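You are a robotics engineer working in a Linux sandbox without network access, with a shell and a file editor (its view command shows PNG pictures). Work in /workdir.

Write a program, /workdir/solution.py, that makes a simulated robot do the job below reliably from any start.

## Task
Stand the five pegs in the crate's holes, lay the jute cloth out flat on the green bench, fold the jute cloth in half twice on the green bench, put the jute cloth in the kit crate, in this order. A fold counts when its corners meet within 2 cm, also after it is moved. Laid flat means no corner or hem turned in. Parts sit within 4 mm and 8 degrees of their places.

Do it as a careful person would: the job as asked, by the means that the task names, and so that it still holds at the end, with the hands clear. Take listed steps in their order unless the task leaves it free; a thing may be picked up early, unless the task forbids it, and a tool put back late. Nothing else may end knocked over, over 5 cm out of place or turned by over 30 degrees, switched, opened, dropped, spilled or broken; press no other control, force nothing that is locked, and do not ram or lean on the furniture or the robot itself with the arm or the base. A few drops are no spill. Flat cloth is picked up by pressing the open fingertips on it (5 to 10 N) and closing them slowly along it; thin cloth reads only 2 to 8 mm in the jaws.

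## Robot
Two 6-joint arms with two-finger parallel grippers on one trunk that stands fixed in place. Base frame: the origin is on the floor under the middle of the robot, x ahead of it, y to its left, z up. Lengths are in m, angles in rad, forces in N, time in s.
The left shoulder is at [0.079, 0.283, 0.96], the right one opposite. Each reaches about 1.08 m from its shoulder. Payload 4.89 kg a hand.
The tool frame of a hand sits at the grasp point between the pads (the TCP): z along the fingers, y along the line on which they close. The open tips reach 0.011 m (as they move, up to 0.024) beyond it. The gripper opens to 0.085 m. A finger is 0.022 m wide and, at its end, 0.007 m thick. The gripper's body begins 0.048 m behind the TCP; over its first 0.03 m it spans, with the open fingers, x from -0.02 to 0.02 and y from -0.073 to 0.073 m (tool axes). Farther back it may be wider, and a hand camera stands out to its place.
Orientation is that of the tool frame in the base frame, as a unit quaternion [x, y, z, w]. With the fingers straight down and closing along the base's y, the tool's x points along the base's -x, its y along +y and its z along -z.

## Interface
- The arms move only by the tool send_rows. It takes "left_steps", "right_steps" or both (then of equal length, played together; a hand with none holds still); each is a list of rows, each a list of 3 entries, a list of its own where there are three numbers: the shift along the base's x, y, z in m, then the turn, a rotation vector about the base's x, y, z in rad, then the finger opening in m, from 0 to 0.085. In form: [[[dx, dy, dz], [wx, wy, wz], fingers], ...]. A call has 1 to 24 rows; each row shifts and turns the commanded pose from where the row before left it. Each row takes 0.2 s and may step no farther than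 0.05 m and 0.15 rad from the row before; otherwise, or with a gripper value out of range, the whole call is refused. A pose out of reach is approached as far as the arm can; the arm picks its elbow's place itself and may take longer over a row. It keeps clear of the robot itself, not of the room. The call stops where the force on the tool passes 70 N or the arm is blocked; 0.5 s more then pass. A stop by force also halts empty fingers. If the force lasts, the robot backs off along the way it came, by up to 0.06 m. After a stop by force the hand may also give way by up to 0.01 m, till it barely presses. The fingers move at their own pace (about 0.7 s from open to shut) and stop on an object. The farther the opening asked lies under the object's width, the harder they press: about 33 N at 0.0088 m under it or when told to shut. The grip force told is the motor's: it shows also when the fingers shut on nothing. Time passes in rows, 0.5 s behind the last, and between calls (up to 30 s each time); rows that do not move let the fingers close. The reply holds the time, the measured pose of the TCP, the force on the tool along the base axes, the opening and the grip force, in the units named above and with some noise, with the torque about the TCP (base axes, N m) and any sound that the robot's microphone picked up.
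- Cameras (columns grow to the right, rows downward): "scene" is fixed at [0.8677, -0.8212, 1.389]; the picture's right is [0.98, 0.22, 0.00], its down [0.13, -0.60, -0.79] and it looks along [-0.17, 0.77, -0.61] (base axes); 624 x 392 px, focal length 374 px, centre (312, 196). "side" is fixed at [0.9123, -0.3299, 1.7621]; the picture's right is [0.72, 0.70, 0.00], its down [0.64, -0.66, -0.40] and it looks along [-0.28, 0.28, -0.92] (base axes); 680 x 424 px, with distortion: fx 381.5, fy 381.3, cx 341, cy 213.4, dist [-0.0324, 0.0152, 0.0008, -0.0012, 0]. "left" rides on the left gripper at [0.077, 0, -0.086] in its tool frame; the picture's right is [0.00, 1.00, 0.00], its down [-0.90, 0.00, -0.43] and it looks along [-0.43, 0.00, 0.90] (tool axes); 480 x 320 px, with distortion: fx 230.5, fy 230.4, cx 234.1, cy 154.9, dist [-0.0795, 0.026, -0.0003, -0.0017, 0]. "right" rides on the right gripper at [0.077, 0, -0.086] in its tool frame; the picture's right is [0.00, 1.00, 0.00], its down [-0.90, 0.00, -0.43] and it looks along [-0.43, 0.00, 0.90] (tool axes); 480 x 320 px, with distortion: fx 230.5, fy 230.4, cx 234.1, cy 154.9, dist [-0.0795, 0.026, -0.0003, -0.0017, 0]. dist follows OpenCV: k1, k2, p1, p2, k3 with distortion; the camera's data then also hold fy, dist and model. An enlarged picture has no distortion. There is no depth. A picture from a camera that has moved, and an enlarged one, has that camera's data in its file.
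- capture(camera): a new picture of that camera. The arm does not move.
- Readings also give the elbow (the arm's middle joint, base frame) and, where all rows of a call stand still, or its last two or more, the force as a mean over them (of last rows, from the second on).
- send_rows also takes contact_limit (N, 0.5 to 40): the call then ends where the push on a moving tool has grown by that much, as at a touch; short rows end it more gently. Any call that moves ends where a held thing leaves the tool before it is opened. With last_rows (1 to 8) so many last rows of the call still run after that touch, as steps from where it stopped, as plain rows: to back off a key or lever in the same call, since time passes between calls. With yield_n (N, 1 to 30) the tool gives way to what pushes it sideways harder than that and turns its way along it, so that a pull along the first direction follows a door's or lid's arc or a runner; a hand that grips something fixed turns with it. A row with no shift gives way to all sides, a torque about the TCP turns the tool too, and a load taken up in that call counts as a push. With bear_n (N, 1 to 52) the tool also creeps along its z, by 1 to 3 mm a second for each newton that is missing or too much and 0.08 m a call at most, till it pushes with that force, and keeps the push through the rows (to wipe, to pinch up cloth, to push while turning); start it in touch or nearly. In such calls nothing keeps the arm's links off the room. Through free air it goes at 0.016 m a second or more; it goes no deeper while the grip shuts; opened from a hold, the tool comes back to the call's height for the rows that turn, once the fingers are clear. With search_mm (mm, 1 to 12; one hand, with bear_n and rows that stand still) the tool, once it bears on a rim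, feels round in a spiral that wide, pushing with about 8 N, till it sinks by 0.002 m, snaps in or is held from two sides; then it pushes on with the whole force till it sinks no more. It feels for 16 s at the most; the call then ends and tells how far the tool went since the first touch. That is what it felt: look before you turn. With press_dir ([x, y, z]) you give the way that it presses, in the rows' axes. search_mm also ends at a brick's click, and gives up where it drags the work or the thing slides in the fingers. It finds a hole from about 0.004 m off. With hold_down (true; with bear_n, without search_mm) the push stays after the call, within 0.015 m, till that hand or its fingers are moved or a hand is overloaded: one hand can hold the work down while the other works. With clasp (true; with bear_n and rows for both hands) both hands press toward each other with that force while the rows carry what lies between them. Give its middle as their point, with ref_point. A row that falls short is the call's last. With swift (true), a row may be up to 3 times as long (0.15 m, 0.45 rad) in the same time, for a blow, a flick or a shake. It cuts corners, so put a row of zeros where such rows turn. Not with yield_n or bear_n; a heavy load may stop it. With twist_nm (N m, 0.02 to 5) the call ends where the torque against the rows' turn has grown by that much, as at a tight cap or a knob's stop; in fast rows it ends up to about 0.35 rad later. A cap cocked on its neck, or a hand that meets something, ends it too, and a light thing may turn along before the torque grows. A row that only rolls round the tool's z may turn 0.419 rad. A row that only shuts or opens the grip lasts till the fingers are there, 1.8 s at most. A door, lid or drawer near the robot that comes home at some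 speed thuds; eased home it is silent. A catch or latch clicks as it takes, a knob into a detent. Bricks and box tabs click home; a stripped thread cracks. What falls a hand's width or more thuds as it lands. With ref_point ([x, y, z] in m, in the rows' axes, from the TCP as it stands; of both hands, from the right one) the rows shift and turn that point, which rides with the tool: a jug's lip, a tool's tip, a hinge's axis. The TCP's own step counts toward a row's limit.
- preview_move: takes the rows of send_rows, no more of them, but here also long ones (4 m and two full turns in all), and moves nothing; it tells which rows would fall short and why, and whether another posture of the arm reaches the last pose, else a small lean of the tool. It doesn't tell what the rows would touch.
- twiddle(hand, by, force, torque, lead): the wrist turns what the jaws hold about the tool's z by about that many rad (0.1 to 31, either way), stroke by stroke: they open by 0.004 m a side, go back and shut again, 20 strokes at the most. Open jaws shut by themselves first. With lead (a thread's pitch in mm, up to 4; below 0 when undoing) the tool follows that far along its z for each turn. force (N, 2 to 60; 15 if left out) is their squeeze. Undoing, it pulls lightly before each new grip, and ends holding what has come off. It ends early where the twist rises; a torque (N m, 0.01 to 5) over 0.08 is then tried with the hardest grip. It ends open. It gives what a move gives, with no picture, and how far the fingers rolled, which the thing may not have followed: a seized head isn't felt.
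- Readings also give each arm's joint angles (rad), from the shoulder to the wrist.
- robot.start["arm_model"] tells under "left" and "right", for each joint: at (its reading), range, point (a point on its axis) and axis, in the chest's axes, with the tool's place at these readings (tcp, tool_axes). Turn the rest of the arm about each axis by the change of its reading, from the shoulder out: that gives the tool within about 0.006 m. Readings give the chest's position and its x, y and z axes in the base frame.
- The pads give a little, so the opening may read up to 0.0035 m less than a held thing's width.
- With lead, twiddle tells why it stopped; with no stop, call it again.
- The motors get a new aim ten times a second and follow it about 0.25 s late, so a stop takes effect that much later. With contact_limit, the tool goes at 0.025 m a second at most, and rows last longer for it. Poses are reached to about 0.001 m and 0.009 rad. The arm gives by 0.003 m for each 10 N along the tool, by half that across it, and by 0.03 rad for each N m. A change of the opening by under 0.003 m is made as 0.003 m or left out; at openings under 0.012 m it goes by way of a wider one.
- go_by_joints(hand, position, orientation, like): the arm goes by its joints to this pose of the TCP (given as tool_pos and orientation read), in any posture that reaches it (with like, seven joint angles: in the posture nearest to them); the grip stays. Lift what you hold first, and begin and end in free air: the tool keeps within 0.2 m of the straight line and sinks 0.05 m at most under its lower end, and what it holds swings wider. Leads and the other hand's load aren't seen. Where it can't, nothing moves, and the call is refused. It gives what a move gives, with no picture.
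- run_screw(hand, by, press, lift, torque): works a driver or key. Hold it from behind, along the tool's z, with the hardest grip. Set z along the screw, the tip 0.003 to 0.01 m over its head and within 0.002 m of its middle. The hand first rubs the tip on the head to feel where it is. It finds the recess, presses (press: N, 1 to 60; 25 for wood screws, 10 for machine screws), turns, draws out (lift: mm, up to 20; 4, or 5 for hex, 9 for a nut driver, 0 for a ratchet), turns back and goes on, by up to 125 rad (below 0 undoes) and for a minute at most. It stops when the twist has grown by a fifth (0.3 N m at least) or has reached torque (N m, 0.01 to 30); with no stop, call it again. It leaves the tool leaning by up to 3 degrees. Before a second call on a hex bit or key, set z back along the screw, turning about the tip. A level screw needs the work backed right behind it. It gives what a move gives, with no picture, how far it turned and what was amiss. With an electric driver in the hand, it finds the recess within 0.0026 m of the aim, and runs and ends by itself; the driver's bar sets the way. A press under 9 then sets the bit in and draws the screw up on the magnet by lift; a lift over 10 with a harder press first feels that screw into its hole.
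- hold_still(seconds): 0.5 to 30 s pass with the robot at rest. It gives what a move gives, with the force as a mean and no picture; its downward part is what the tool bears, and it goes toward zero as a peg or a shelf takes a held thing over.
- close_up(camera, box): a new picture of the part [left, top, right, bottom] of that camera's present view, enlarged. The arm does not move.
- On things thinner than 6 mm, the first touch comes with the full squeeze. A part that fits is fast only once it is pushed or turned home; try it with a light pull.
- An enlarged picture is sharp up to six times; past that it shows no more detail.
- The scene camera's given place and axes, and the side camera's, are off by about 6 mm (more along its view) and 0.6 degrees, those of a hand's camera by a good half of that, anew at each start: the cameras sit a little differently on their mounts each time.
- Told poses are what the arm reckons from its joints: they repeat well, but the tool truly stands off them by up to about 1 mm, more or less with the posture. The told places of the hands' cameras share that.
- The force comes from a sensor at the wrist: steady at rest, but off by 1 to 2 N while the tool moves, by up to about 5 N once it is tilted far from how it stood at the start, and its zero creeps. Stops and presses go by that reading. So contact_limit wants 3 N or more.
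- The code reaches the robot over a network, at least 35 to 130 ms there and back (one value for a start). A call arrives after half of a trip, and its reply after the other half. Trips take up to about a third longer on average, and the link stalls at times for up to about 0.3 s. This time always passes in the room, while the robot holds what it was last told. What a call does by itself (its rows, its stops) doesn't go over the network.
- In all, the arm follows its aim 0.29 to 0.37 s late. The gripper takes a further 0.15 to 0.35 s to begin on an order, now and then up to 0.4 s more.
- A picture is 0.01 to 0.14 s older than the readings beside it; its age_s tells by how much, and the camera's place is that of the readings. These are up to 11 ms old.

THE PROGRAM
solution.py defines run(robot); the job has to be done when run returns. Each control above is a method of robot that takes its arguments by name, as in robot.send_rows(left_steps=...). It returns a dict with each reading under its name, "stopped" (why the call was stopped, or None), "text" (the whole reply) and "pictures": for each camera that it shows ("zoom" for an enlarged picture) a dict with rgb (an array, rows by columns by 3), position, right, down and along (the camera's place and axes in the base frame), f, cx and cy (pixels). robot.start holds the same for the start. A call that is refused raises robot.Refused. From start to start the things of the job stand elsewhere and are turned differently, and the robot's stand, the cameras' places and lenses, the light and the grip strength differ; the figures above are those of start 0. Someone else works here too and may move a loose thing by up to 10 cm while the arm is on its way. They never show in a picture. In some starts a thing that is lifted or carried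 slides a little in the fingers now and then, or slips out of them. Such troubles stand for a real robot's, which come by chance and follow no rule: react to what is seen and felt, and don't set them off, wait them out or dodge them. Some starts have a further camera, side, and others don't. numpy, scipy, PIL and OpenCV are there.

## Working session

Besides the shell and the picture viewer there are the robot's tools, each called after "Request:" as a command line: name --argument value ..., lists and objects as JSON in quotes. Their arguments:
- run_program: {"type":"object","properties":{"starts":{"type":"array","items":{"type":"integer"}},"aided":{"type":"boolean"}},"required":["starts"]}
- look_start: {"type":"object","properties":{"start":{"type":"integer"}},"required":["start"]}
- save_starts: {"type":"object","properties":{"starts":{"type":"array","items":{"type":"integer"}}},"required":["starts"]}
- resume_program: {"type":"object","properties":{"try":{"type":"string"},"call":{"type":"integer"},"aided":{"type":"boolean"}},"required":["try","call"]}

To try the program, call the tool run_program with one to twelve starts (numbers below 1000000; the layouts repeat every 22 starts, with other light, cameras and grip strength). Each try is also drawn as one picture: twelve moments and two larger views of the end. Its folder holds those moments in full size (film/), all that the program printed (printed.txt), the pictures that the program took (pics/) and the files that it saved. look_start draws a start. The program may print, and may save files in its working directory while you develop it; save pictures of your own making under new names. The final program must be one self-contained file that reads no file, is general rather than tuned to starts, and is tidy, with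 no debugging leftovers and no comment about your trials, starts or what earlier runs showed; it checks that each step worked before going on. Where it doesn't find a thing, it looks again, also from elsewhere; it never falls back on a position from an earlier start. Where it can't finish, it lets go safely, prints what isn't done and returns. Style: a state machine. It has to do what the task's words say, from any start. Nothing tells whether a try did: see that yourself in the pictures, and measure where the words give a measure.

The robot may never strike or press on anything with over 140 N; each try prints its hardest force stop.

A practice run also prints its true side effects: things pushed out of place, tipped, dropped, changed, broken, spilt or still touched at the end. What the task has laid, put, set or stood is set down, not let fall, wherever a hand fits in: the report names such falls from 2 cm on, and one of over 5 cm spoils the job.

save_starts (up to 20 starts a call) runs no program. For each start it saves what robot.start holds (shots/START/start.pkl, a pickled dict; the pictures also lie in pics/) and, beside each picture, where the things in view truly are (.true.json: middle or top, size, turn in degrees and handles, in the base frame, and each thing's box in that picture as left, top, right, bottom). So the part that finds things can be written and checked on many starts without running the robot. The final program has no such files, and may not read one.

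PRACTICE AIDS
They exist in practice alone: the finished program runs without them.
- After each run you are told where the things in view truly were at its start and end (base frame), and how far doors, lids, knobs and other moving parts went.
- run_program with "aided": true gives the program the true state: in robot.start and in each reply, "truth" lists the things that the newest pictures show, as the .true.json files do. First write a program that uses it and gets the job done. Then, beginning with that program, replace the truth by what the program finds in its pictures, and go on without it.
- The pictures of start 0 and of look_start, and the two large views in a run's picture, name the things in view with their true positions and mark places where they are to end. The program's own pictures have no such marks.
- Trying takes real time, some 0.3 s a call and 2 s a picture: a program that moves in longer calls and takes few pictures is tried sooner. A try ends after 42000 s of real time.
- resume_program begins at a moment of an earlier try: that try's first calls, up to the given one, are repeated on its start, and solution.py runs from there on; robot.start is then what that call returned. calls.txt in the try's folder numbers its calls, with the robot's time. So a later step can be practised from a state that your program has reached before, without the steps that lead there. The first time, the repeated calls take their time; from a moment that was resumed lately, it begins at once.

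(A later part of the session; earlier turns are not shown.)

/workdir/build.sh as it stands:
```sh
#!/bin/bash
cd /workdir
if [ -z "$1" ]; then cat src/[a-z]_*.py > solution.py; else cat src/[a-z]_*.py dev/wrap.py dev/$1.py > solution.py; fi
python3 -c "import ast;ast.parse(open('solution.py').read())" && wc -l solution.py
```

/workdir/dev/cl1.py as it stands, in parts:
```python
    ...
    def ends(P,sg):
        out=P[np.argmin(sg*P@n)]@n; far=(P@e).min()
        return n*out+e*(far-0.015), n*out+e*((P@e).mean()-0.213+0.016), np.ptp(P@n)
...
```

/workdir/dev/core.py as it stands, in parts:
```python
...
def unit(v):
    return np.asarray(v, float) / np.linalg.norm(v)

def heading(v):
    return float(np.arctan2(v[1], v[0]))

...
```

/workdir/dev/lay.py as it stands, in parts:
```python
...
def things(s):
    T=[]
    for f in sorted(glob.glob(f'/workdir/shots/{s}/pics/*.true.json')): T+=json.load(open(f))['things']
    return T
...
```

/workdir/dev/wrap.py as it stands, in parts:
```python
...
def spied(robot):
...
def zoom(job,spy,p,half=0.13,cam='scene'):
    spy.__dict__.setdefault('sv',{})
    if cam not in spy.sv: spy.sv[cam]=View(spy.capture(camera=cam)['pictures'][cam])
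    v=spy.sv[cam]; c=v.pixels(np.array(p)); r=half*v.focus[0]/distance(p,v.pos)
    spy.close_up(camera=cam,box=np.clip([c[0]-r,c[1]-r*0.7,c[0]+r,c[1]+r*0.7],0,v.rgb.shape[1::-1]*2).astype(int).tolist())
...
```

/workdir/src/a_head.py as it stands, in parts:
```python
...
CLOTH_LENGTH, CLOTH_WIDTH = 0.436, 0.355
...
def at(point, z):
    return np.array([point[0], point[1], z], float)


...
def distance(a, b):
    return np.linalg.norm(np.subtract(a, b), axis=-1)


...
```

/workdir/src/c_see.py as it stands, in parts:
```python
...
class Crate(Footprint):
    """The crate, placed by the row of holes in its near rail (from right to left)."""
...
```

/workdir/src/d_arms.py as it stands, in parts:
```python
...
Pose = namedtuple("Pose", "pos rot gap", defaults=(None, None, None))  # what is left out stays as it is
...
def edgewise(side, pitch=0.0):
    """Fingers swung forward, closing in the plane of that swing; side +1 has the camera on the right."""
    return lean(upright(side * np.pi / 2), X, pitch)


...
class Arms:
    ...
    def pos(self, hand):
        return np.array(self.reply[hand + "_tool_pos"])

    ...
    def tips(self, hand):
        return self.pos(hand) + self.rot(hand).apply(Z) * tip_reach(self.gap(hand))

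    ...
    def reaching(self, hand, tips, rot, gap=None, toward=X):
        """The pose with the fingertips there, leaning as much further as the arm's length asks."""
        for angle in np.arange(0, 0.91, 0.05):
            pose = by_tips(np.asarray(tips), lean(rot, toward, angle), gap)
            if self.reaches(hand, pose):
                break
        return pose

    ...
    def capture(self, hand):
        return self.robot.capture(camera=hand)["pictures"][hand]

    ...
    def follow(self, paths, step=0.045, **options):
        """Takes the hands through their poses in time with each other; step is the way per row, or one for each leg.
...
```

Request:
run_program --starts '[266,267,268,269,270,271,272,273,274,275,276,277]'

```text
start 266: the program ran to its end; ended at 423 s after 241 calls; force stops 0; side effects: none; picture: runs/095_start266/film.png
truly, at the start (base frame, m): ground peg middle [0.718, 0.284, 0.798], turned -72.0 degrees; ground peg middle [0.737, 0.34, 0.798], turned -72.0 degrees; ground peg middle [0.786, 0.306, 0.798], turned -72.0 degrees; ground peg middle [0.806, 0.363, 0.798], turned -72.0 degrees; ground peg middle [0.855, 0.328, 0.798], turned -72.0 degrees; jute cloth middle [0.778, -0.016, 0.744], its own corners [[0.634, 0.144, 0.741], [0.635, -0.2, 0.742], [0.666, -0.099, 0.742], [0.775, 0.054, 0.743]], 55% lying open; green bench top [0.86, -0.01, 0.74], turned -90.0 degrees; kit crate top [0.839, -0.37, 0.745], turned -90.0 degrees; kit crate middle [0.82, -0.37, 0.76], turned -90.0 degrees
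truly, at the end (base frame, m): ground peg middle [0.673, -0.466, 0.798], turned 120.0 degrees; ground peg middle [0.674, -0.322, 0.798], turned 114.0 degrees; ground peg middle [0.673, -0.418, 0.798], turned 116.0 degrees; ground peg middle [0.676, -0.273, 0.798], turned 111.0 degrees; ground peg middle [0.674, -0.37, 0.798], turned 113.0 degrees; jute cloth middle [0.833, -0.37, 0.753], its own corners [[0.736, -0.461, 0.751], [0.722, -0.443, 0.746], [0.724, -0.445, 0.747], [0.737, -0.457, 0.748]], 24% lying open; green bench top [0.86, -0.01, 0.74], turned -90.0 degrees; kit crate top [0.837, -0.37, 0.745], turned -90.0 degrees; kit crate middle [0.817, -0.37, 0.76], turned -90.0 degrees; peg block middle [0.779, 0.332, 0.757], turned -72.0 degrees

start 267: the program ran to its end; ended at 422 s after 241 calls; force stops 0; side effects: none; picture: runs/095_start267/film.png
truly, at the start (base frame, m): ground peg middle [0.691, 0.36, 0.798], turned -127.0 degrees; ground peg middle [0.749, 0.376, 0.798], turned -127.0 degrees; ground peg middle [0.749, 0.316, 0.798], turned -127.0 degrees; ground peg middle [0.806, 0.333, 0.798], turned -127.0 degrees; ground peg middle [0.806, 0.273, 0.798], turned -127.0 degrees; jute cloth middle [0.867, -0.004, 0.744], its own corners [[0.724, 0.157, 0.741], [0.723, -0.187, 0.742], [0.755, -0.087, 0.742], [0.865, 0.066, 0.743]], 56% lying open; green bench top [0.86, -0.01, 0.74], turned -90.0 degrees; kit crate top [0.839, -0.37, 0.745], turned -90.0 degrees; peg block middle [0.766, 0.336, 0.757], turned -127.0 degrees; kit crate middle [0.82, -0.37, 0.76], turned -90.0 degrees
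truly, at the end (base frame, m): ground peg middle [0.677, -0.322, 0.798], turned 59.0 degrees; ground peg middle [0.676, -0.274, 0.798], turned 56.0 degrees; ground peg middle [0.676, -0.418, 0.798], turned 61.0 degrees; ground peg middle [0.676, -0.37, 0.798], turned 61.0 degrees; ground peg middle [0.676, -0.466, 0.798], turned 64.0 degrees; jute cloth middle [0.837, -0.374, 0.75], its own corners [[0.74, -0.461, 0.752], [0.738, -0.462, 0.746], [0.735, -0.461, 0.747], [0.738, -0.465, 0.747]], 26% lying open; green bench top [0.86, -0.01, 0.74], turned -90.0 degrees; kit crate top [0.839, -0.37, 0.745], turned -90.0 degrees; kit crate middle [0.82, -0.37, 0.76], turned -90.0 degrees; peg block middle [0.766, 0.336, 0.757], turned -127.0 degrees

start 268: the program ran to its end; ended at 419 s after 242 calls; force stops 0; side effects: none; picture: runs/095_start268/film.png
truly, at the start (base frame, m): ground peg middle [0.696, 0.211, 0.798], turned -74.0 degrees; ground peg middle [0.718, 0.267, 0.798], turned -74.0 degrees; ground peg middle [0.765, 0.231, 0.798], turned -74.0 degrees; ground peg middle [0.787, 0.287, 0.798], turned -74.0 degrees; ground peg middle [0.835, 0.25, 0.798], turned -74.0 degrees; jute cloth middle [0.855, 0.004, 0.743], its own corners [[0.744, 0.189, 0.741], [0.679, -0.149, 0.742], [0.729, -0.056, 0.742], [0.867, 0.072, 0.744]], 56% lying open; green bench top [0.86, -0.01, 0.74], turned -90.0 degrees; kit crate top [0.839, -0.37, 0.745], turned -90.0 degrees; kit crate middle [0.82, -0.37, 0.76], turned -90.0 degrees; peg block middle [0.759, 0.257, 0.757], turned -74.0 degrees
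truly, at the end (base frame, m): ground peg middle [0.672, -0.418, 0.798], turned 126.0 degrees; ground peg middle [0.672, -0.322, 0.798], turned 119.0 degrees; ground peg middle [0.672, -0.466, 0.798], turned 122.0 degrees; ground peg middle [0.672, -0.273, 0.798], turned 116.0 degrees; ground peg middle [0.672, -0.37, 0.798], turned 119.0 degrees; jute cloth middle [0.831, -0.367, 0.749], its own corners [[0.741, -0.462, 0.753], [0.731, -0.461, 0.746], [0.732, -0.459, 0.748], [0.742, -0.459, 0.749]], 26% lying open; green bench top [0.86, -0.01, 0.74], turned -90.0 degrees; kit crate top [0.835, -0.37, 0.745], turned -90.0 degrees; kit crate middle [0.816, -0.37, 0.76], turned -90.0 degrees; peg block middle [0.759, 0.256, 0.757], turned -74.0 degrees

start 269: the program ran to its end; ended at 416 s after 242 calls; force stops 0; side effects: none; picture: runs/095_start269/film.png
truly, at the start (base frame, m): ground peg middle [0.826, 0.277, 0.798], turned -58.0 degrees; ground peg middle [0.83, 0.336, 0.798], turned -58.0 degrees; ground peg middle [0.887, 0.315, 0.798], turned -58.0 degrees; ground peg middle [0.891, 0.375, 0.798], turned -58.0 degrees; ground peg middle [0.947, 0.354, 0.798], turned -58.0 degrees; jute cloth middle [0.862, -0.003, 0.744], its own corners [[0.682, 0.116, 0.741], [0.769, -0.217, 0.742], [0.774, -0.111, 0.742], [0.843, 0.064, 0.743]], 56% lying open; green bench top [0.86, -0.01, 0.74], turned -90.0 degrees; kit crate top [0.839, -0.37, 0.745], turned -90.0 degrees; peg block middle [0.874, 0.338, 0.757], turned -58.0 degrees; kit crate middle [0.82, -0.37, 0.76], turned -90.0 degrees
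truly, at the end (base frame, m): ground peg middle [0.674, -0.465, 0.798], turned 133.0 degrees; ground peg middle [0.675, -0.37, 0.798], turned 130.0 degrees; ground peg middle [0.675, -0.417, 0.798], turned 131.0 degrees; ground peg middle [0.674, -0.273, 0.798], turned 128.0 degrees; ground peg middle [0.675, -0.321, 0.798], turned 129.0 degrees; jute cloth middle [0.841, -0.371, 0.75], its own corners [[0.742, -0.458, 0.753], [0.739, -0.453, 0.746], [0.737, -0.45, 0.747], [0.738, -0.458, 0.747]], 26% lying open; green bench top [0.86, -0.01, 0.74], turned -90.0 degrees; kit crate top [0.837, -0.37, 0.745], turned -90.0 degrees; kit crate middle [0.818, -0.37, 0.76], turned -90.0 degrees; peg block middle [0.874, 0.338, 0.757], turned -58.0 degrees

start 270: the program ran to its end; ended at 433 s after 241 calls; force stops 0; side effects: none; picture: runs/095_start270/film.png
truly, at the start (base frame, m): ground peg middle [0.727, 0.25, 0.798], turned -82.0 degrees; ground peg middle [0.756, 0.302, 0.798], turned -82.0 degrees; ground peg middle [0.798, 0.26, 0.798], turned -82.0 degrees; ground peg middle [0.827, 0.312, 0.798], turned -82.0 degrees; ground peg middle [0.869, 0.27, 0.798], turned -82.0 degrees; jute cloth middle [0.789, -0.07, 0.744], its own corners [[0.647, 0.092, 0.741], [0.644, -0.252, 0.742], [0.676, -0.152, 0.742], [0.788, -0.001, 0.743]], 55% lying open; green bench top [0.86, -0.06, 0.74], turned -90.0 degrees; kit crate top [0.839, -0.42, 0.745], turned -90.0 degrees; kit crate middle [0.82, -0.42, 0.76], turned -90.0 degrees
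truly, at the end (base frame, m): ground peg middle [0.674, -0.516, 0.798], turned 111.0 degrees; ground peg middle [0.674, -0.372, 0.798], turned 107.0 degrees; ground peg middle [0.674, -0.467, 0.798], turned 109.0 degrees; ground peg middle [0.675, -0.324, 0.798], turned 106.0 degrees; ground peg middle [0.676, -0.419, 0.798], turned 108.0 degrees; jute cloth middle [0.835, -0.416, 0.75], its own corners [[0.739, -0.511, 0.753], [0.735, -0.504, 0.746], [0.736, -0.503, 0.748], [0.738, -0.506, 0.748]], 26% lying open; green bench top [0.86, -0.06, 0.74], turned -90.0 degrees; kit crate top [0.837, -0.42, 0.745], turned -90.0 degrees; kit crate middle [0.818, -0.42, 0.76], turned -90.0 degrees; peg block middle [0.796, 0.286, 0.757], turned -82.0 degrees

start 271: the program ran to its end; ended at 405 s after 241 calls; force stops 0; side effects: none; picture: runs/095_start271/film.png
truly, at the start (base frame, m): ground peg middle [0.733, 0.233, 0.798], turned -69.0 degrees; ground peg middle [0.75, 0.291, 0.798], turned -69.0 degrees; ground peg middle [0.801, 0.259, 0.798], turned -69.0 degrees; ground peg middle [0.818, 0.316, 0.798], turned -69.0 degrees; ground peg middle [0.868, 0.284, 0.798], turned -69.0 degrees; jute cloth middle [0.833, -0.041, 0.744], its own corners [[0.707, 0.133, 0.741], [0.672, -0.209, 0.742], [0.713, -0.113, 0.742], [0.837, 0.03, 0.744]], 55% lying open; green bench top [0.86, -0.01, 0.74], turned -90.0 degrees; kit crate top [0.839, -0.37, 0.745], turned -90.0 degrees; peg block middle [0.793, 0.284, 0.757], turned -69.0 degrees; kit crate middle [0.82, -0.37, 0.76], turned -90.0 degrees
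truly, at the end (base frame, m): ground peg middle [0.676, -0.466, 0.798], turned 130.0 degrees; ground peg middle [0.675, -0.322, 0.798], turned 122.0 degrees; ground peg middle [0.675, -0.419, 0.798], turned 132.0 degrees; ground peg middle [0.674, -0.274, 0.798], turned 119.0 degrees; ground peg middle [0.675, -0.37, 0.798], turned 121.0 degrees; jute cloth middle [0.837, -0.37, 0.749], its own corners [[0.743, -0.464, 0.754], [0.741, -0.464, 0.746], [0.742, -0.463, 0.748], [0.742, -0.459, 0.75]], 25% lying open; green bench top [0.86, -0.01, 0.74], turned -90.0 degrees; kit crate top [0.838, -0.37, 0.745], turned -90.0 degrees; kit crate middle [0.818, -0.37, 0.76], turned -90.0 degrees; peg block middle [0.793, 0.284, 0.757], turned -69.0 degrees

start 272: the program ran to its end; ended at 420 s after 241 calls; force stops 0; side effects: none; picture: runs/095_start272/film.png
truly, at the start (base frame, m): ground peg middle [0.704, 0.307, 0.798], turned -78.0 degrees; ground peg middle [0.729, 0.361, 0.798], turned -78.0 degrees; ground peg middle [0.774, 0.322, 0.798], turned -78.0 degrees; ground peg middle [0.799, 0.377, 0.798], turned -78.0 degrees; ground peg middle [0.844, 0.337, 0.798], turned -78.0 degrees; jute cloth middle [0.816, 0.126, 0.743], its own corners [[0.658, 0.272, 0.741], [0.693, -0.07, 0.742], [0.714, 0.032, 0.742], [0.806, 0.196, 0.743]], 55% lying open; green bench top [0.86, 0.09, 0.74], turned -90.0 degrees; kit crate top [0.839, -0.27, 0.745], turned -90.0 degrees; peg block middle [0.77, 0.348, 0.757], turned -78.0 degrees; kit crate middle [0.82, -0.27, 0.76], turned -90.0 degrees
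truly, at the end (base frame, m): ground peg middle [0.675, -0.318, 0.798], turned 111.0 degrees; ground peg middle [0.677, -0.222, 0.798], turned 107.0 degrees; ground peg middle [0.677, -0.367, 0.798], turned 109.0 degrees; ground peg middle [0.676, -0.173, 0.798], turned 105.0 degrees; ground peg middle [0.675, -0.27, 0.798], turned 108.0 degrees; jute cloth middle [0.839, -0.276, 0.75], its own corners [[0.739, -0.356, 0.752], [0.734, -0.361, 0.746], [0.735, -0.359, 0.748], [0.736, -0.355, 0.751]], 26% lying open; green bench top [0.86, 0.09, 0.74], turned -90.0 degrees; kit crate top [0.838, -0.27, 0.745], turned -90.0 degrees; kit crate middle [0.819, -0.27, 0.76], turned -90.0 degrees; peg block middle [0.771, 0.34, 0.757], turned -77.0 degrees

start 273: the program ran to its end; ended at 424 s after 241 calls; force stops 0; side effects: none; picture: runs/095_start273/film.png
truly, at the start (base frame, m): ground peg middle [0.807, 0.277, 0.798], turned -63.0 degrees; ground peg middle [0.818, 0.336, 0.798], turned -63.0 degrees; ground peg middle [0.872, 0.309, 0.798], turned -63.0 degrees; ground peg middle [0.882, 0.368, 0.798], turned -63.0 degrees; ground peg middle [0.936, 0.341, 0.798], turned -63.0 degrees; jute cloth middle [0.826, 0.1, 0.744], its own corners [[0.692, 0.269, 0.742], [0.674, -0.075, 0.742], [0.71, 0.023, 0.742], [0.827, 0.17, 0.743]], 55% lying open; green bench top [0.86, 0.04, 0.74], turned -90.0 degrees; kit crate top [0.839, -0.32, 0.745], turned -90.0 degrees; kit crate middle [0.82, -0.32, 0.76], turned -90.0 degrees; peg block middle [0.861, 0.334, 0.757], turned -63.0 degrees
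truly, at the end (base frame, m): ground peg middle [0.675, -0.416, 0.798], turned 130.0 degrees; ground peg middle [0.675, -0.32, 0.798], turned 124.0 degrees; ground peg middle [0.676, -0.369, 0.798], turned 127.0 degrees; ground peg middle [0.676, -0.223, 0.798], turned 121.0 degrees; ground peg middle [0.675, -0.272, 0.798], turned 123.0 degrees; jute cloth middle [0.838, -0.322, 0.749], its own corners [[0.74, -0.413, 0.753], [0.739, -0.413, 0.746], [0.74, -0.411, 0.748], [0.74, -0.409, 0.749]], 26% lying open; green bench top [0.86, 0.04, 0.74], turned -90.0 degrees; kit crate top [0.838, -0.32, 0.745], turned -90.0 degrees; kit crate middle [0.818, -0.32, 0.76], turned -90.0 degrees; peg block middle [0.861, 0.334, 0.757], turned -63.0 degrees

start 274: the program ran to its end; ended at 422 s after 241 calls; force stops 0; side effects: none; picture: runs/095_start274/film.png
truly, at the start (base frame, m): ground peg middle [0.715, 0.261, 0.798], turned -109.0 degrees; ground peg middle [0.764, 0.295, 0.798], turned -109.0 degrees; ground peg middle [0.783, 0.238, 0.798], turned -109.0 degrees; ground peg middle [0.832, 0.272, 0.798], turned -109.0 degrees; ground peg middle [0.851, 0.215, 0.798], turned -109.0 degrees; jute cloth middle [0.838, 0.038, 0.744], its own corners [[0.709, 0.209, 0.741], [0.681, -0.134, 0.742], [0.72, -0.035, 0.742], [0.841, 0.108, 0.744]], 55% lying open; green bench top [0.86, -0.01, 0.74], turned -90.0 degrees; kit crate top [0.839, -0.37, 0.745], turned -90.0 degrees; peg block middle [0.793, 0.262, 0.757], turned -109.0 degrees; kit crate middle [0.82, -0.37, 0.76], turned -90.0 degrees
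truly, at the end (base frame, m): ground peg middle [0.674, -0.322, 0.798], turned 84.0 degrees; ground peg middle [0.674, -0.274, 0.798], turned 80.0 degrees; ground peg middle [0.674, -0.418, 0.798], turned 85.0 degrees; ground peg middle [0.674, -0.37, 0.798], turned 81.0 degrees; ground peg middle [0.674, -0.466, 0.798], turned 86.0 degrees; jute cloth middle [0.837, -0.377, 0.753], its own corners [[0.738, -0.459, 0.753], [0.737, -0.465, 0.746], [0.735, -0.464, 0.747], [0.735, -0.46, 0.75]], 25% lying open; green bench top [0.86, -0.01, 0.74], turned -90.0 degrees; kit crate top [0.837, -0.37, 0.745], turned -90.0 degrees; kit crate middle [0.817, -0.37, 0.76], turned -90.0 degrees; peg block middle [0.793, 0.262, 0.757], turned -109.0 degrees

start 275: the program ran to its end; ended at 427 s after 242 calls; force stops 0; side effects: none; picture: runs/095_start275/film.png
truly, at the start (base frame, m): ground peg middle [0.672, 0.226, 0.798], turned -91.0 degrees; ground peg middle [0.709, 0.274, 0.798], turned -91.0 degrees; ground peg middle [0.744, 0.225, 0.798], turned -91.0 degrees; ground peg middle [0.781, 0.273, 0.798], turned -91.0 degrees; ground peg middle [0.816, 0.224, 0.798], turned -91.0 degrees; jute cloth middle [0.852, 0.002, 0.743], its own corners [[0.751, 0.191, 0.741], [0.67, -0.143, 0.742], [0.725, -0.054, 0.742], [0.866, 0.072, 0.743]], 56% lying open; green bench top [0.86, -0.01, 0.74], turned -90.0 degrees; kit crate top [0.839, -0.37, 0.745], turned -90.0 degrees; peg block middle [0.746, 0.252, 0.757], turned -91.0 degrees; kit crate middle [0.82, -0.37, 0.76], turned -90.0 degrees
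truly, at the end (base frame, m): ground peg middle [0.676, -0.37, 0.798], turned 105.0 degrees; ground peg middle [0.674, -0.274, 0.798], turned 104.0 degrees; ground peg middle [0.674, -0.418, 0.798], turned 105.0 degrees; ground peg middle [0.674, -0.322, 0.798], turned 103.0 degrees; ground peg middle [0.673, -0.465, 0.798], turned 105.0 degrees; jute cloth middle [0.833, -0.368, 0.749], its own corners [[0.739, -0.464, 0.753], [0.739, -0.464, 0.746], [0.74, -0.463, 0.748], [0.739, -0.461, 0.749]], 26% lying open; green bench top [0.86, -0.01, 0.74], turned -90.0 degrees; kit crate top [0.837, -0.37, 0.745], turned -90.0 degrees; kit crate middle [0.817, -0.37, 0.76], turned -90.0 degrees; peg block middle [0.746, 0.251, 0.757], turned -91.0 degrees

start 276: the program ran to its end; ended at 410 s after 242 calls; force stops 0; side effects: none; picture: runs/095_start276/film.png
truly, at the start (base frame, m): ground peg middle [0.817, 0.242, 0.798], turned -97.0 degrees; ground peg middle [0.859, 0.285, 0.798], turned -97.0 degrees; ground peg middle [0.889, 0.233, 0.798], turned -97.0 degrees; ground peg middle [0.931, 0.276, 0.798], turned -97.0 degrees; ground peg middle [0.96, 0.224, 0.798], turned -97.0 degrees; jute cloth middle [0.861, -0.03, 0.743], its own corners [[0.694, 0.107, 0.741], [0.747, -0.233, 0.742], [0.763, -0.129, 0.742], [0.847, 0.04, 0.743]], 55% lying open; green bench top [0.86, -0.01, 0.74], turned -90.0 degrees; kit crate top [0.839, -0.37, 0.745], turned -90.0 degrees; peg block middle [0.894, 0.259, 0.757], turned -97.0 degrees
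truly, at the end (base frame, m): ground peg middle [0.674, -0.466, 0.798], turned 97.0 degrees; ground peg middle [0.674, -0.321, 0.798], turned 93.0 degrees; ground peg middle [0.674, -0.418, 0.798], turned 96.0 degrees; ground peg middle [0.675, -0.275, 0.798], turned 94.0 degrees; ground peg middle [0.675, -0.371, 0.798], turned 97.0 degrees; jute cloth middle [0.836, -0.366, 0.75], its own corners [[0.74, -0.461, 0.752], [0.735, -0.456, 0.746], [0.737, -0.456, 0.748], [0.738, -0.449, 0.749]], 25% lying open; green bench top [0.86, -0.01, 0.74], turned -90.0 degrees; kit crate top [0.837, -0.369, 0.745], turned -90.0 degrees; kit crate middle [0.817, -0.369, 0.76], turned -90.0 degrees; peg block middle [0.894, 0.259, 0.757], turned -97.0 degrees

start 277: the program ran to its end; ended at 423 s after 241 calls; force stops 0; side effects: none; picture: runs/095_start277/film.png
truly, at the start (base frame, m): ground peg middle [0.676, 0.286, 0.798], turned -95.0 degrees; ground peg middle [0.717, 0.33, 0.798], turned -95.0 degrees; ground peg middle [0.748, 0.279, 0.798], turned -95.0 degrees; ground peg middle [0.788, 0.324, 0.798], turned -95.0 degrees; ground peg middle [0.82, 0.273, 0.798], turned -95.0 degrees; jute cloth middle [0.822, -0.031, 0.743], its own corners [[0.682, 0.133, 0.741], [0.675, -0.211, 0.742], [0.708, -0.111, 0.742], [0.823, 0.039, 0.743]], 55% lying open; green bench top [0.86, -0.01, 0.74], turned -90.0 degrees; kit crate top [0.839, -0.37, 0.745], turned -90.0 degrees; peg block middle [0.752, 0.306, 0.757], turned -95.0 degrees; kit crate middle [0.82, -0.37, 0.76], turned -90.0 degrees
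truly, at the end (base frame, m): ground peg middle [0.677, -0.371, 0.798], turned 100.0 degrees; ground peg middle [0.675, -0.275, 0.798], turned 93.0 degrees; ground peg middle [0.675, -0.42, 0.798], turned 105.0 degrees; ground peg middle [0.675, -0.322, 0.798], turned 99.0 degrees; ground peg middle [0.675, -0.467, 0.798], turned 105.0 degrees; jute cloth middle [0.834, -0.37, 0.75], its own corners [[0.738, -0.46, 0.754], [0.736, -0.464, 0.746], [0.736, -0.462, 0.748], [0.738, -0.455, 0.749]], 25% lying open; green bench top [0.86, -0.01, 0.74], turned -90.0 degrees; kit crate top [0.838, -0.37, 0.745], turned -90.0 degrees; kit crate middle [0.819, -0.37, 0.76], turned -90.0 degrees; peg block middle [0.752, 0.306, 0.757], turned -95.0 degrees
```

```bash
cd /workdir && cat > solution.py <<'E'
def run(robot):
    r=robot.start
    print({k:r.get(k) for k in ('right_tool_pos','right_finger_gap','right_ft_force')})
E
python3 - <<'E'
from PIL import Image
import glob
fs=sorted(glob.glob('runs/095_start266/pics/*right.png'))[-5:]
print(fs)
W=Image.new('RGB',(1440,640))
for k,f in enumerate(fs): W.paste(Image.open(f).convert('RGB'),(480*(k%3),320*(k//3)))
W.paste(Image.open(fs[-1]).convert('RGB').crop((120,70,360,230)).resize((480,320),Image.LANCZOS),(960,320))
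W.save('pics/s266.png')
E
```

```text
['runs/095_start266/pics/258_right.png', 'runs/095_start266/pics/264_right.png', 'runs/095_start266/pics/269_right.png', 'runs/095_start266/pics/271_right.png', 'runs/095_start266/pics/281_right.png']
```

View /workdir/pics/s266.png

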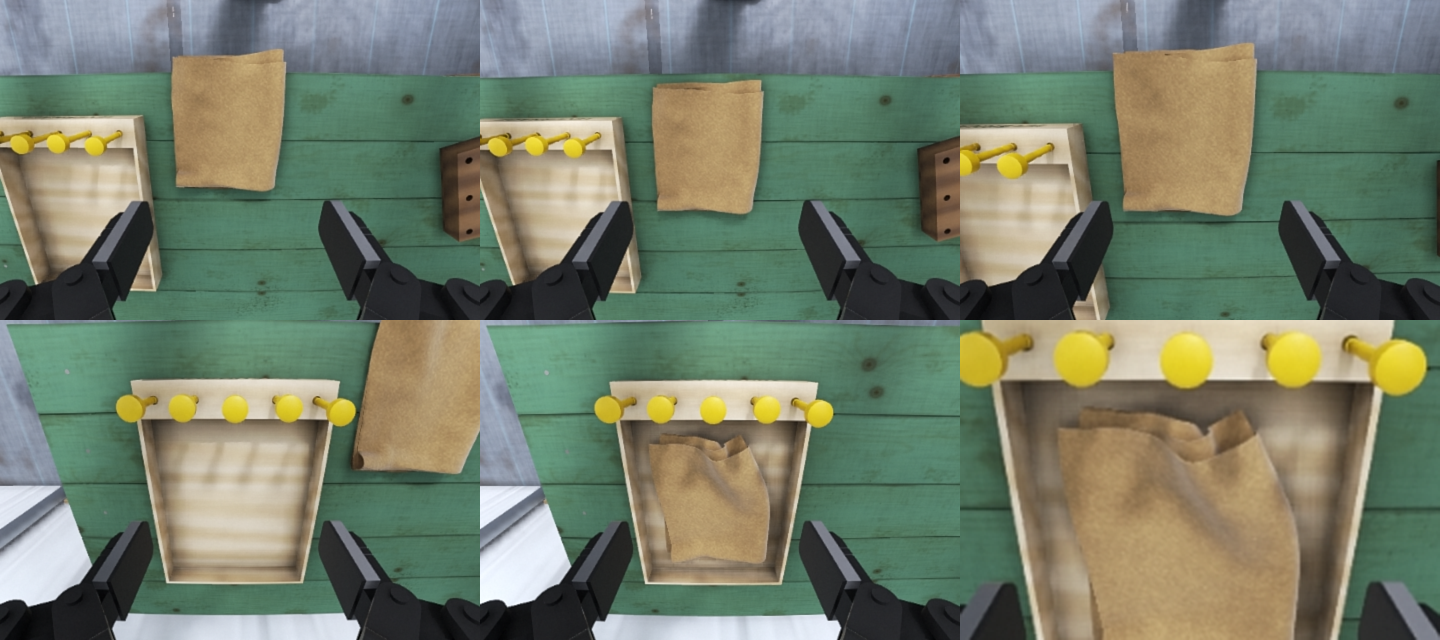

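Request:
resume_program --try "095_start266" --call 230 --aided true

```text
start 266: the program ran to its end; ended at 393 s after 0 calls; force stops 0; side effects: none; picture: runs/096_start266/film.png
truly, at the start (base frame, m): ground peg middle [0.718, 0.284, 0.798], turned -72.0 degrees; ground peg middle [0.737, 0.34, 0.798], turned -72.0 degrees; ground peg middle [0.786, 0.306, 0.798], turned -72.0 degrees; ground peg middle [0.806, 0.363, 0.798], turned -72.0 degrees; ground peg middle [0.855, 0.328, 0.798], turned -72.0 degrees; jute cloth middle [0.778, -0.016, 0.744], its own corners [[0.634, 0.144, 0.741], [0.635, -0.2, 0.742], [0.666, -0.099, 0.742], [0.775, 0.054, 0.743]], 55% lying open; green bench top [0.86, -0.01, 0.74], turned -90.0 degrees; kit crate top [0.839, -0.37, 0.745], turned -90.0 degrees; kit crate middle [0.82, -0.37, 0.76], turned -90.0 degrees
truly, at the end (base frame, m): ground peg middle [0.673, -0.466, 0.798], turned 120.0 degrees; ground peg middle [0.674, -0.322, 0.798], turned 114.0 degrees; ground peg middle [0.674, -0.418, 0.798], turned 116.0 degrees; ground peg middle [0.676, -0.273, 0.798], turned 111.0 degrees; ground peg middle [0.674, -0.37, 0.798], turned 113.0 degrees; jute cloth middle [0.67, -0.111, 0.746], its own corners [[0.566, -0.195, 0.753], [0.564, -0.187, 0.734], [0.563, -0.187, 0.736], [0.57, -0.184, 0.741]], 26% lying open; green bench top [0.86, -0.01, 0.74], turned -90.0 degrees; kit crate top [0.837, -0.37, 0.745], turned -90.0 degrees; peg block middle [0.779, 0.332, 0.757], turned -72.0 degrees; kit crate middle [0.817, -0.37, 0.76], turned -90.0 degrees
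{'right_tool_pos': [0.6698, -0.0984, 0.9563], 'right_finger_gap': 0.0846, 'right_ft_force': [0.5, 0.2, -0.7]}
```

Request:
resume_program --try "095_start266" --call 238 --aided true

```text
start 266: the program ran to its end; ended at 416 s after 0 calls; force stops 0; side effects: jute cover is still touched; picture: runs/097_start266/film.png
truly, at the start (base frame, m): ground peg middle [0.718, 0.284, 0.798], turned -72.0 degrees; ground peg middle [0.737, 0.34, 0.798], turned -72.0 degrees; ground peg middle [0.786, 0.306, 0.798], turned -72.0 degrees; ground peg middle [0.806, 0.363, 0.798], turned -72.0 degrees; ground peg middle [0.855, 0.328, 0.798], turned -72.0 degrees; jute cloth middle [0.778, -0.016, 0.744], its own corners [[0.634, 0.144, 0.741], [0.635, -0.2, 0.742], [0.666, -0.099, 0.742], [0.775, 0.054, 0.743]], 55% lying open; green bench top [0.86, -0.01, 0.74], turned -90.0 degrees; kit crate top [0.839, -0.37, 0.745], turned -90.0 degrees; kit crate middle [0.82, -0.37, 0.76], turned -90.0 degrees
truly, at the end (base frame, m): ground peg middle [0.673, -0.466, 0.798], turned 120.0 degrees; ground peg middle [0.674, -0.322, 0.798], turned 114.0 degrees; ground peg middle [0.674, -0.418, 0.798], turned 116.0 degrees; ground peg middle [0.676, -0.273, 0.798], turned 111.0 degrees; ground peg middle [0.674, -0.37, 0.798], turned 113.0 degrees; jute cloth middle [0.835, -0.371, 0.755], its own corners [[0.764, -0.46, 0.78], [0.761, -0.449, 0.781], [0.762, -0.449, 0.783], [0.764, -0.454, 0.775]], 22% lying open; green bench top [0.86, -0.01, 0.74], turned -90.0 degrees; kit crate top [0.837, -0.37, 0.745], turned -90.0 degrees; kit crate middle [0.817, -0.37, 0.76], turned -90.0 degrees; peg block middle [0.779, 0.332, 0.757], turned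 -72.0 degrees
{'right_tool_pos': [0.7628, -0.4424, 0.7802], 'right_finger_gap': 0.0043, 'right_ft_force': [2.1, -1.1, 6.2]}
```

```bash
cd /workdir && cat > dev/ends.py <<'E'
import sys,glob
from PIL import Image,ImageDraw
ds=sorted(sum([glob.glob(f'runs/{a}*') for a in sys.argv[1:]],[]))
n=min(9,len(ds)); W=Image.new('RGB',(170*n,170*((len(ds)+n-1)//n)))
for k,d in enumerate(ds):
    f=sorted(glob.glob(d+'/pics/*right.png'))[-1]
    im=Image.open(f).convert('RGB').crop((135,85,335,285)).resize((170,170),Image.LANCZOS); ImageDraw.Draw(im).text((2,158),d[5:],fill='white')
    W.paste(im,(170*(k%n),170*(k//n)))
W.save('pics/ends.png')
E
python3 dev/ends.py 081 083 095; ls dev
```

```text
an5.py
base.py
cl1.py
cl2.py
cl3.py
cl4.py
core.py
cs.py
e1.py
e10.py
e2.py
e3.py
e4.py
e5.py
e6.py
e7.py
e8.py
e9.py
ed.py
ends.py
f1.py
f2.py
fp.py
fp_gen.py
h.py
hd.py
ho.py
keys.py
kin.py
last.sh
last3.sh
lay.py
lg.py
mkres.py
mont.py
o1.py
o2.py
o3.py
o4.py
o5.py
of.py
off.py
p0.py
p1.py
p2.py
pc.py
pp.py
q.py
r_all.py
r_cap.py
r_cf.py
r_edge.py
r_f2.py
r_f3.py
r_f4.py
r_fault.py
r_l.py
r_l2.py
r_look2.py
r_n.py
r_pegs3.py
r_pegs4.py
r_rel.py
r_sl.py
r_slip.py
r_st.py
r_t.py
r_t2.py
r_tent.py
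r_tent2.py
r_v.py
r_z.py
reach.py
sheet.py
show2.py
showlog.py
slides.py
slips.py
summ.py
summ2.py
v.sh
view.py
wrap.py
z2.py
zm.sh
zn.sh
zz.sh
```

View /workdir/pics/ends.png

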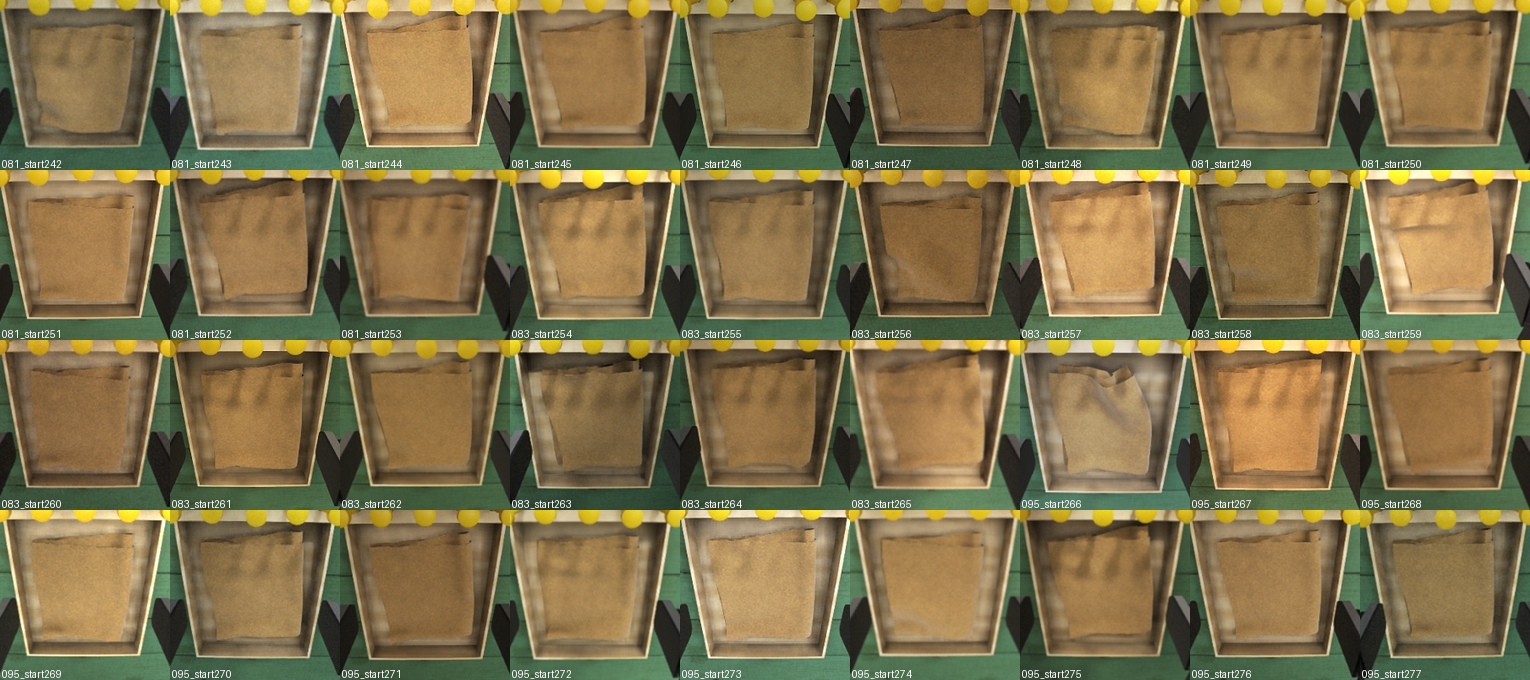

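```bash
cd /workdir && cat dev/r_st.py; cat dev/zn.sh; cat > dev/r_st2.py <<'E'
def run(robot):
    job,spy=spied(robot); A=job.arms
    A.asked['right']=0; A.loaded={'right'}
    spy.capture(camera='scene')
    k=[t for t in spy.things('kit crate') if 'centre' in t][0]['centre']
    job.top=0.739; job.crate=crate=Crate(np.array([[k[0]-0.143,k[1]+0.048*(i-2),0.779] for i in range(5)]))
    grip=at(A.tips('right'),job.top)
    size, held = np.array([CLOTH_LENGTH, CLOTH_WIDTH, 0]) / 2, np.array([0.022,0.018,0])
    turn = Rotation.from_euler("z", heading(crate.along))
    length, out = np.linalg.norm(size - held), unit(size - held)
    end, lay = crate.floor + turn.apply(held - size / 2 + 0.02 * X), turn.apply(out)
    def poses(origin, way, stations, turn=Rotation.identity()):
        return [A.reaching("right", origin + way * along + Z * up, turn * edgewise(1, pitch)) for along, up, pitch in stations]
    lift = poses(grip, out, ((0, 0.04, 1.06), (0.1, 0.18, 0.52), (0.17, length + 0.03, 0.25),(0.2, length + 0.07, 0.25)))
    lower = poses(end, lay, ((length + 0.012, length + 0.06, 0.25), (length + 0.012, length + 0.015, 0.25),
                             (length - 0.03, length - 0.025, 0.25), (0.09, 0.11, 0.25), (0.018, 0.04, 0.15),(-0.002, 0.009, 0.15)), turn)
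    def z(p,h):
        zoom(job,spy,p,h); C=np.array(spy.things('jute cloth')[0]['own_corners']); print(round(1000*max(distance(a,b) for a,b in combinations(C,2))),end=' ')
    z(grip+(0.08,0.07,0),0.16)
    A.follow({"right": lift[:2]}, (0.02, 0.035)); z(A.tips('right')-0.1*Z,0.2)
    A.follow({"right": lift[2:] + lower[:1]}, (0.035, 0.035, 0.03)); z(A.tips('right')-0.12*Z,0.22)
    A.follow({"right": lower[1:4]}, (0.02, 0.02, 0.03)); z(crate.floor+0.04*Z,0.18)
    A.follow({"right": lower[4:]}, 0.02); z(crate.floor,0.18)
    low = A.pos("right")
    A.follow({"right": [Pose(gap=0.02), Pose(low + 0.05 * Z), Pose(low + 0.18 * Z)]}, (0.02, 0.02, 0.045)); z(crate.floor,0.18)
E
./build.sh r_st2
```

```text
def run(robot):
    globals().update(VAR.get('g',{}))
    job,spy=restored(robot); job.folds=2; A=job.arms
    follow=A.follow
    def z(): zoom(job,spy,job.crate.floor+(-0.07,-0.07,0.02),0.085); mark(job,spy)
    def fol(paths,*a,**k):
        p=paths.get('right',[])
        low=lambda q: q.pos is not None and job.crate.covers(q.pos,0) and q.pos[2]<job.top+0.11
        if VAR.get('z') and job.empty_crate is not None and len(paths)==1 and any(low(q) for q in p):
            st=np.broadcast_to(a[0],len(p))
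            for leg in range(len(p)):
                follow({'right':[p[leg]]},st[leg])
                if A.pos('right')[2]<job.top+0.13: z()
            return
        return follow(paths,*a,**k)
    A.follow=fol
    job.see_cloth(); job.stow(); z(); job.check_crate()
#!/bin/bash
# zn.sh run index cols : montage of the index-th zoom of each start
cd /workdir; python3 - "$@" <<'PY'
import sys,glob,cv2,numpy as np,os
run,idx,cols=sys.argv[1],int(sys.argv[2]),int(sys.argv[3]); res=[]
for d in sorted(glob.glob(f'runs/{run}*')):
    f=sorted(glob.glob(d+'/pics/*zoom.png'))
    if len(f)<=max(idx,-idx-1): continue
    i=cv2.resize(cv2.imread(f[idx]),(420,294),interpolation=cv2.INTER_AREA); cv2.putText(i,os.path.basename(d),(3,14),0,0.5,(0,0,255),1); res.append(i)
while len(res)%cols: res.append(np.zeros_like(res[0]))
cv2.imwrite('/tmp/m.png',np.vstack([np.hstack(res[i:i+cols]) for i in range(0,len(res),cols)]))
PY
1302 solution.py
```

Request:
resume_program --try "095_start266" --call 235 --aided true

```text
start 266: the program ran to its end; ended at 421 s after 13 calls; force stops 0; side effects: none; picture: runs/098_start266/film.png
truly, at the start (base frame, m): ground peg middle [0.718, 0.284, 0.798], turned -72.0 degrees; ground peg middle [0.737, 0.34, 0.798], turned -72.0 degrees; ground peg middle [0.786, 0.306, 0.798], turned -72.0 degrees; ground peg middle [0.806, 0.363, 0.798], turned -72.0 degrees; ground peg middle [0.855, 0.328, 0.798], turned -72.0 degrees; jute cloth middle [0.778, -0.016, 0.744], its own corners [[0.634, 0.144, 0.741], [0.635, -0.2, 0.742], [0.666, -0.099, 0.742], [0.775, 0.054, 0.743]], 55% lying open; green bench top [0.86, -0.01, 0.74], turned -90.0 degrees; kit crate top [0.839, -0.37, 0.745], turned -90.0 degrees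; kit crate middle [0.82, -0.37, 0.76], turned -90.0 degrees
truly, at the end (base frame, m): ground peg middle [0.673, -0.466, 0.798], turned 120.0 degrees; ground peg middle [0.674, -0.322, 0.798], turned 114.0 degrees; ground peg middle [0.673, -0.418, 0.798], turned 116.0 degrees; ground peg middle [0.676, -0.273, 0.798], turned 111.0 degrees; ground peg middle [0.674, -0.37, 0.798], turned 113.0 degrees; jute cloth middle [0.83, -0.364, 0.75], its own corners [[0.739, -0.462, 0.752], [0.73, -0.454, 0.746], [0.729, -0.451, 0.748], [0.741, -0.461, 0.747]], 26% lying open; green bench top [0.86, -0.01, 0.74], turned -90.0 degrees; kit crate top [0.837, -0.37, 0.745], turned -90.0 degrees; kit crate middle [0.817, -0.37, 0.76], turned -90.0 degrees; peg block middle [0.779, 0.332, 0.757], turned -72.0 degrees
12 12 12 12 12 16
```

```bash
cd /workdir && ls runs | tail -3 && cat > dev/zr.py <<'E'
import sys,glob,cv2,numpy as np
res=[]
for a in sys.argv[1:]:
    for f in sorted(glob.glob(f'runs/{a}*/pics/*zoom.png')): res.append(cv2.resize(cv2.imread(f),(450,315),interpolation=cv2.INTER_AREA))
while len(res)%3: res.append(np.zeros_like(res[0]))
cv2.imwrite('pics/zr.png',np.vstack([np.hstack(res[i:i+3]) for i in range(0,len(res),3)]))
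E
python3 dev/zr.py 098
```

```text
096_start266
097_start266
098_start266
```

View /workdir/pics/zr.png

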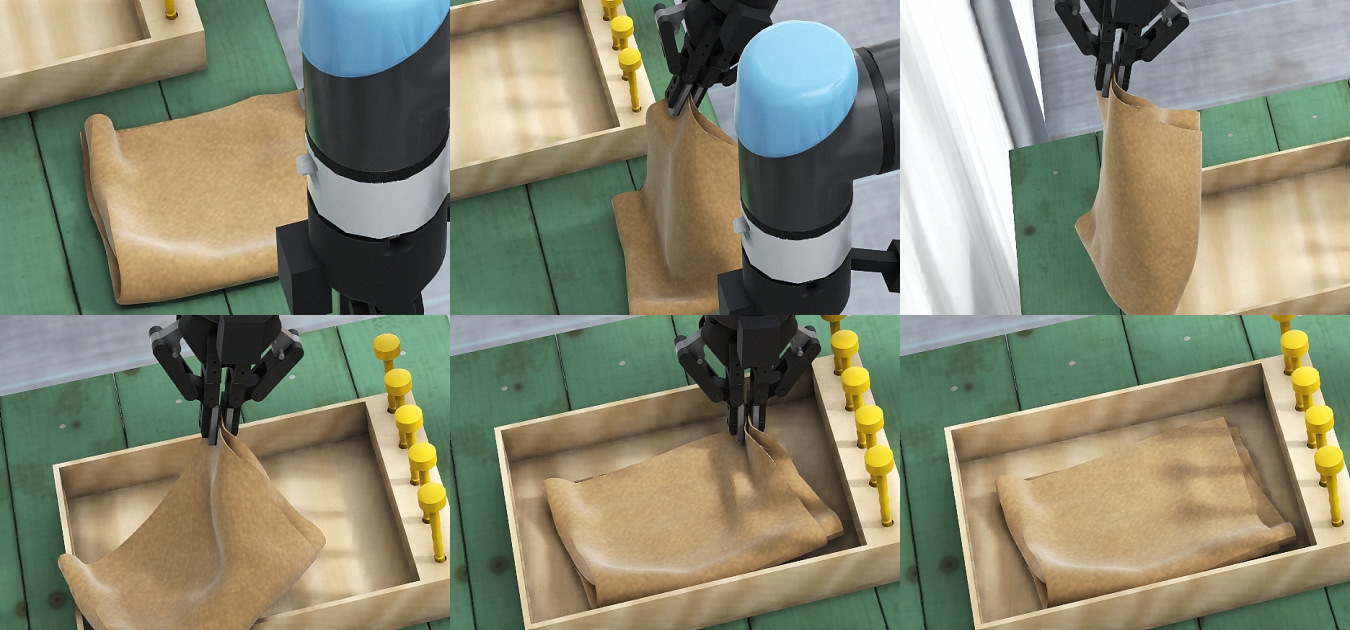

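```bash
cd /workdir && python3 - <<'E'
s=open('dev/r_st2.py').read()
head=s[:s.index("    z(grip+(0.08")]
tail='''    A.follow({"right": lift + lower[:1]}, (0.02, 0.035, 0.035, 0.035, 0.03))
    A.follow({"right": lower[1:]}, STEP); z(crate.floor,0.18)
    low = A.pos("right")
    A.follow({"right": [Pose(gap=0.02), Pose(low + 0.05 * Z), Pose(low + 0.18 * Z)]}, (0.02, 0.02, 0.045)); z(crate.floor,0.18)
STEP=(0.02, 0.02, 0.03, 0.02, 0.02)
'''
open('dev/r_st3.py','w').write(head+tail)
E
./build.sh r_st3
```

```text
1300 solution.py
```

Request:
resume_program --try "095_start266" --call 235 --aided true

```text
start 266: the program ran to its end; ended at 419 s after 8 calls; force stops 0; side effects: none; picture: runs/099_start266/film.png
truly, at the start (base frame, m): ground peg middle [0.718, 0.284, 0.798], turned -72.0 degrees; ground peg middle [0.737, 0.34, 0.798], turned -72.0 degrees; ground peg middle [0.786, 0.306, 0.798], turned -72.0 degrees; ground peg middle [0.806, 0.363, 0.798], turned -72.0 degrees; ground peg middle [0.855, 0.328, 0.798], turned -72.0 degrees; jute cloth middle [0.778, -0.016, 0.744], its own corners [[0.634, 0.144, 0.741], [0.635, -0.2, 0.742], [0.666, -0.099, 0.742], [0.775, 0.054, 0.743]], 55% lying open; green bench top [0.86, -0.01, 0.74], turned -90.0 degrees; kit crate top [0.839, -0.37, 0.745], turned -90.0 degrees; kit crate middle [0.82, -0.37, 0.76], turned -90.0 degrees
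truly, at the end (base frame, m): ground peg middle [0.673, -0.466, 0.798], turned 120.0 degrees; ground peg middle [0.674, -0.322, 0.798], turned 114.0 degrees; ground peg middle [0.673, -0.418, 0.798], turned 116.0 degrees; ground peg middle [0.676, -0.273, 0.798], turned 111.0 degrees; ground peg middle [0.674, -0.37, 0.798], turned 113.0 degrees; jute cloth middle [0.83, -0.365, 0.75], its own corners [[0.737, -0.462, 0.752], [0.728, -0.452, 0.746], [0.727, -0.45, 0.748], [0.741, -0.461, 0.747]], 26% lying open; green bench top [0.86, -0.01, 0.74], turned -90.0 degrees; kit crate top [0.837, -0.37, 0.745], turned -90.0 degrees; kit crate middle [0.817, -0.37, 0.76], turned -90.0 degrees; peg block middle [0.779, 0.332, 0.757], turned -72.0 degrees
12 18
```

```bash
cd /workdir && grep -l "SPRING_BACK = (0.012, 0.006, 0)" runs/*/solution.py | cut -d/ -f2 | cut -d_ -f1 | sort | uniq -c | tr '\n' ' '; python3 - <<'E'
import json,glob,numpy as np
rows=[]
for d in sorted(glob.glob('/workdir/runs/*')):
    try:
        if 'SPRING_BACK = (0.012, 0.006, 0)' not in open(d+'/solution.py').read(): continue
        L=[json.loads(l) for l in open(d+'/log.jsonl')]
    except Exception: continue
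    q=[e for e in L if e.get('tag')=='judge_cloth' and e.get('next')=='stow' and e.get('C')]
    c=[e for e in L if e.get('tag')=='check_crate' and e.get('C')]
    if q and c:
        o=[]
        for e in (q[-1],c[-1]):
            C=np.array(e['C'])*1000; o+=[*((C[0]+C[3]-C[1]-C[2])/2)[:2],max(np.linalg.norm(a-b) for a in C for b in C)]
        rows.append(o)
R=np.array(rows); np.set_printoptions(precision=1,suppress=True,linewidth=200)
print(len(R)); print('mean',R.mean(0)); print('sd',R.std(0)); print('min',R.min(0)); print('max',R.max(0)); print(np.corrcoef(R.T)[[0,1],[3,4]]); print(R[np.argsort(-R[:,5])[:8]])
E
```

```text
      1 070       1 071      12 072      12 073      12 074      11 075       3 076       1 077      12 078       4 079       3 080      12 081       3 082      12 083       1 092       1 093       1 094      12 095       1 098       1 099 17
mean [ 6.1  5.2 21.3  9.4  3.  24.1]
sd [16.  12.6 46.6 17.  17.6 50.8]
min [-4.  -2.5  6.2 -1.  -9.5  7. ]
max [ 69.5  54.5 207.3  76.   71.5 227.2]
[1. 1.]
[[ 69.5  54.5 207.3  76.   71.5 227.2]
 [  5.5  -0.5   8.8  10.   -4.5  16.3]
 [  1.5   1.5  12.7   6.   -9.5  15.4]
 [  5.   -2.5   9.4  10.   -5.5  14. ]
 [  2.5   0.5   6.6   9.   -4.   14. ]
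 [  5.    6.   12.6   7.5   4.5  13.9]
 [  4.    5.5   9.7   7.5   5.   13.4]
 [  6.    4.5  10.   10.    3.5  13.2]]
```

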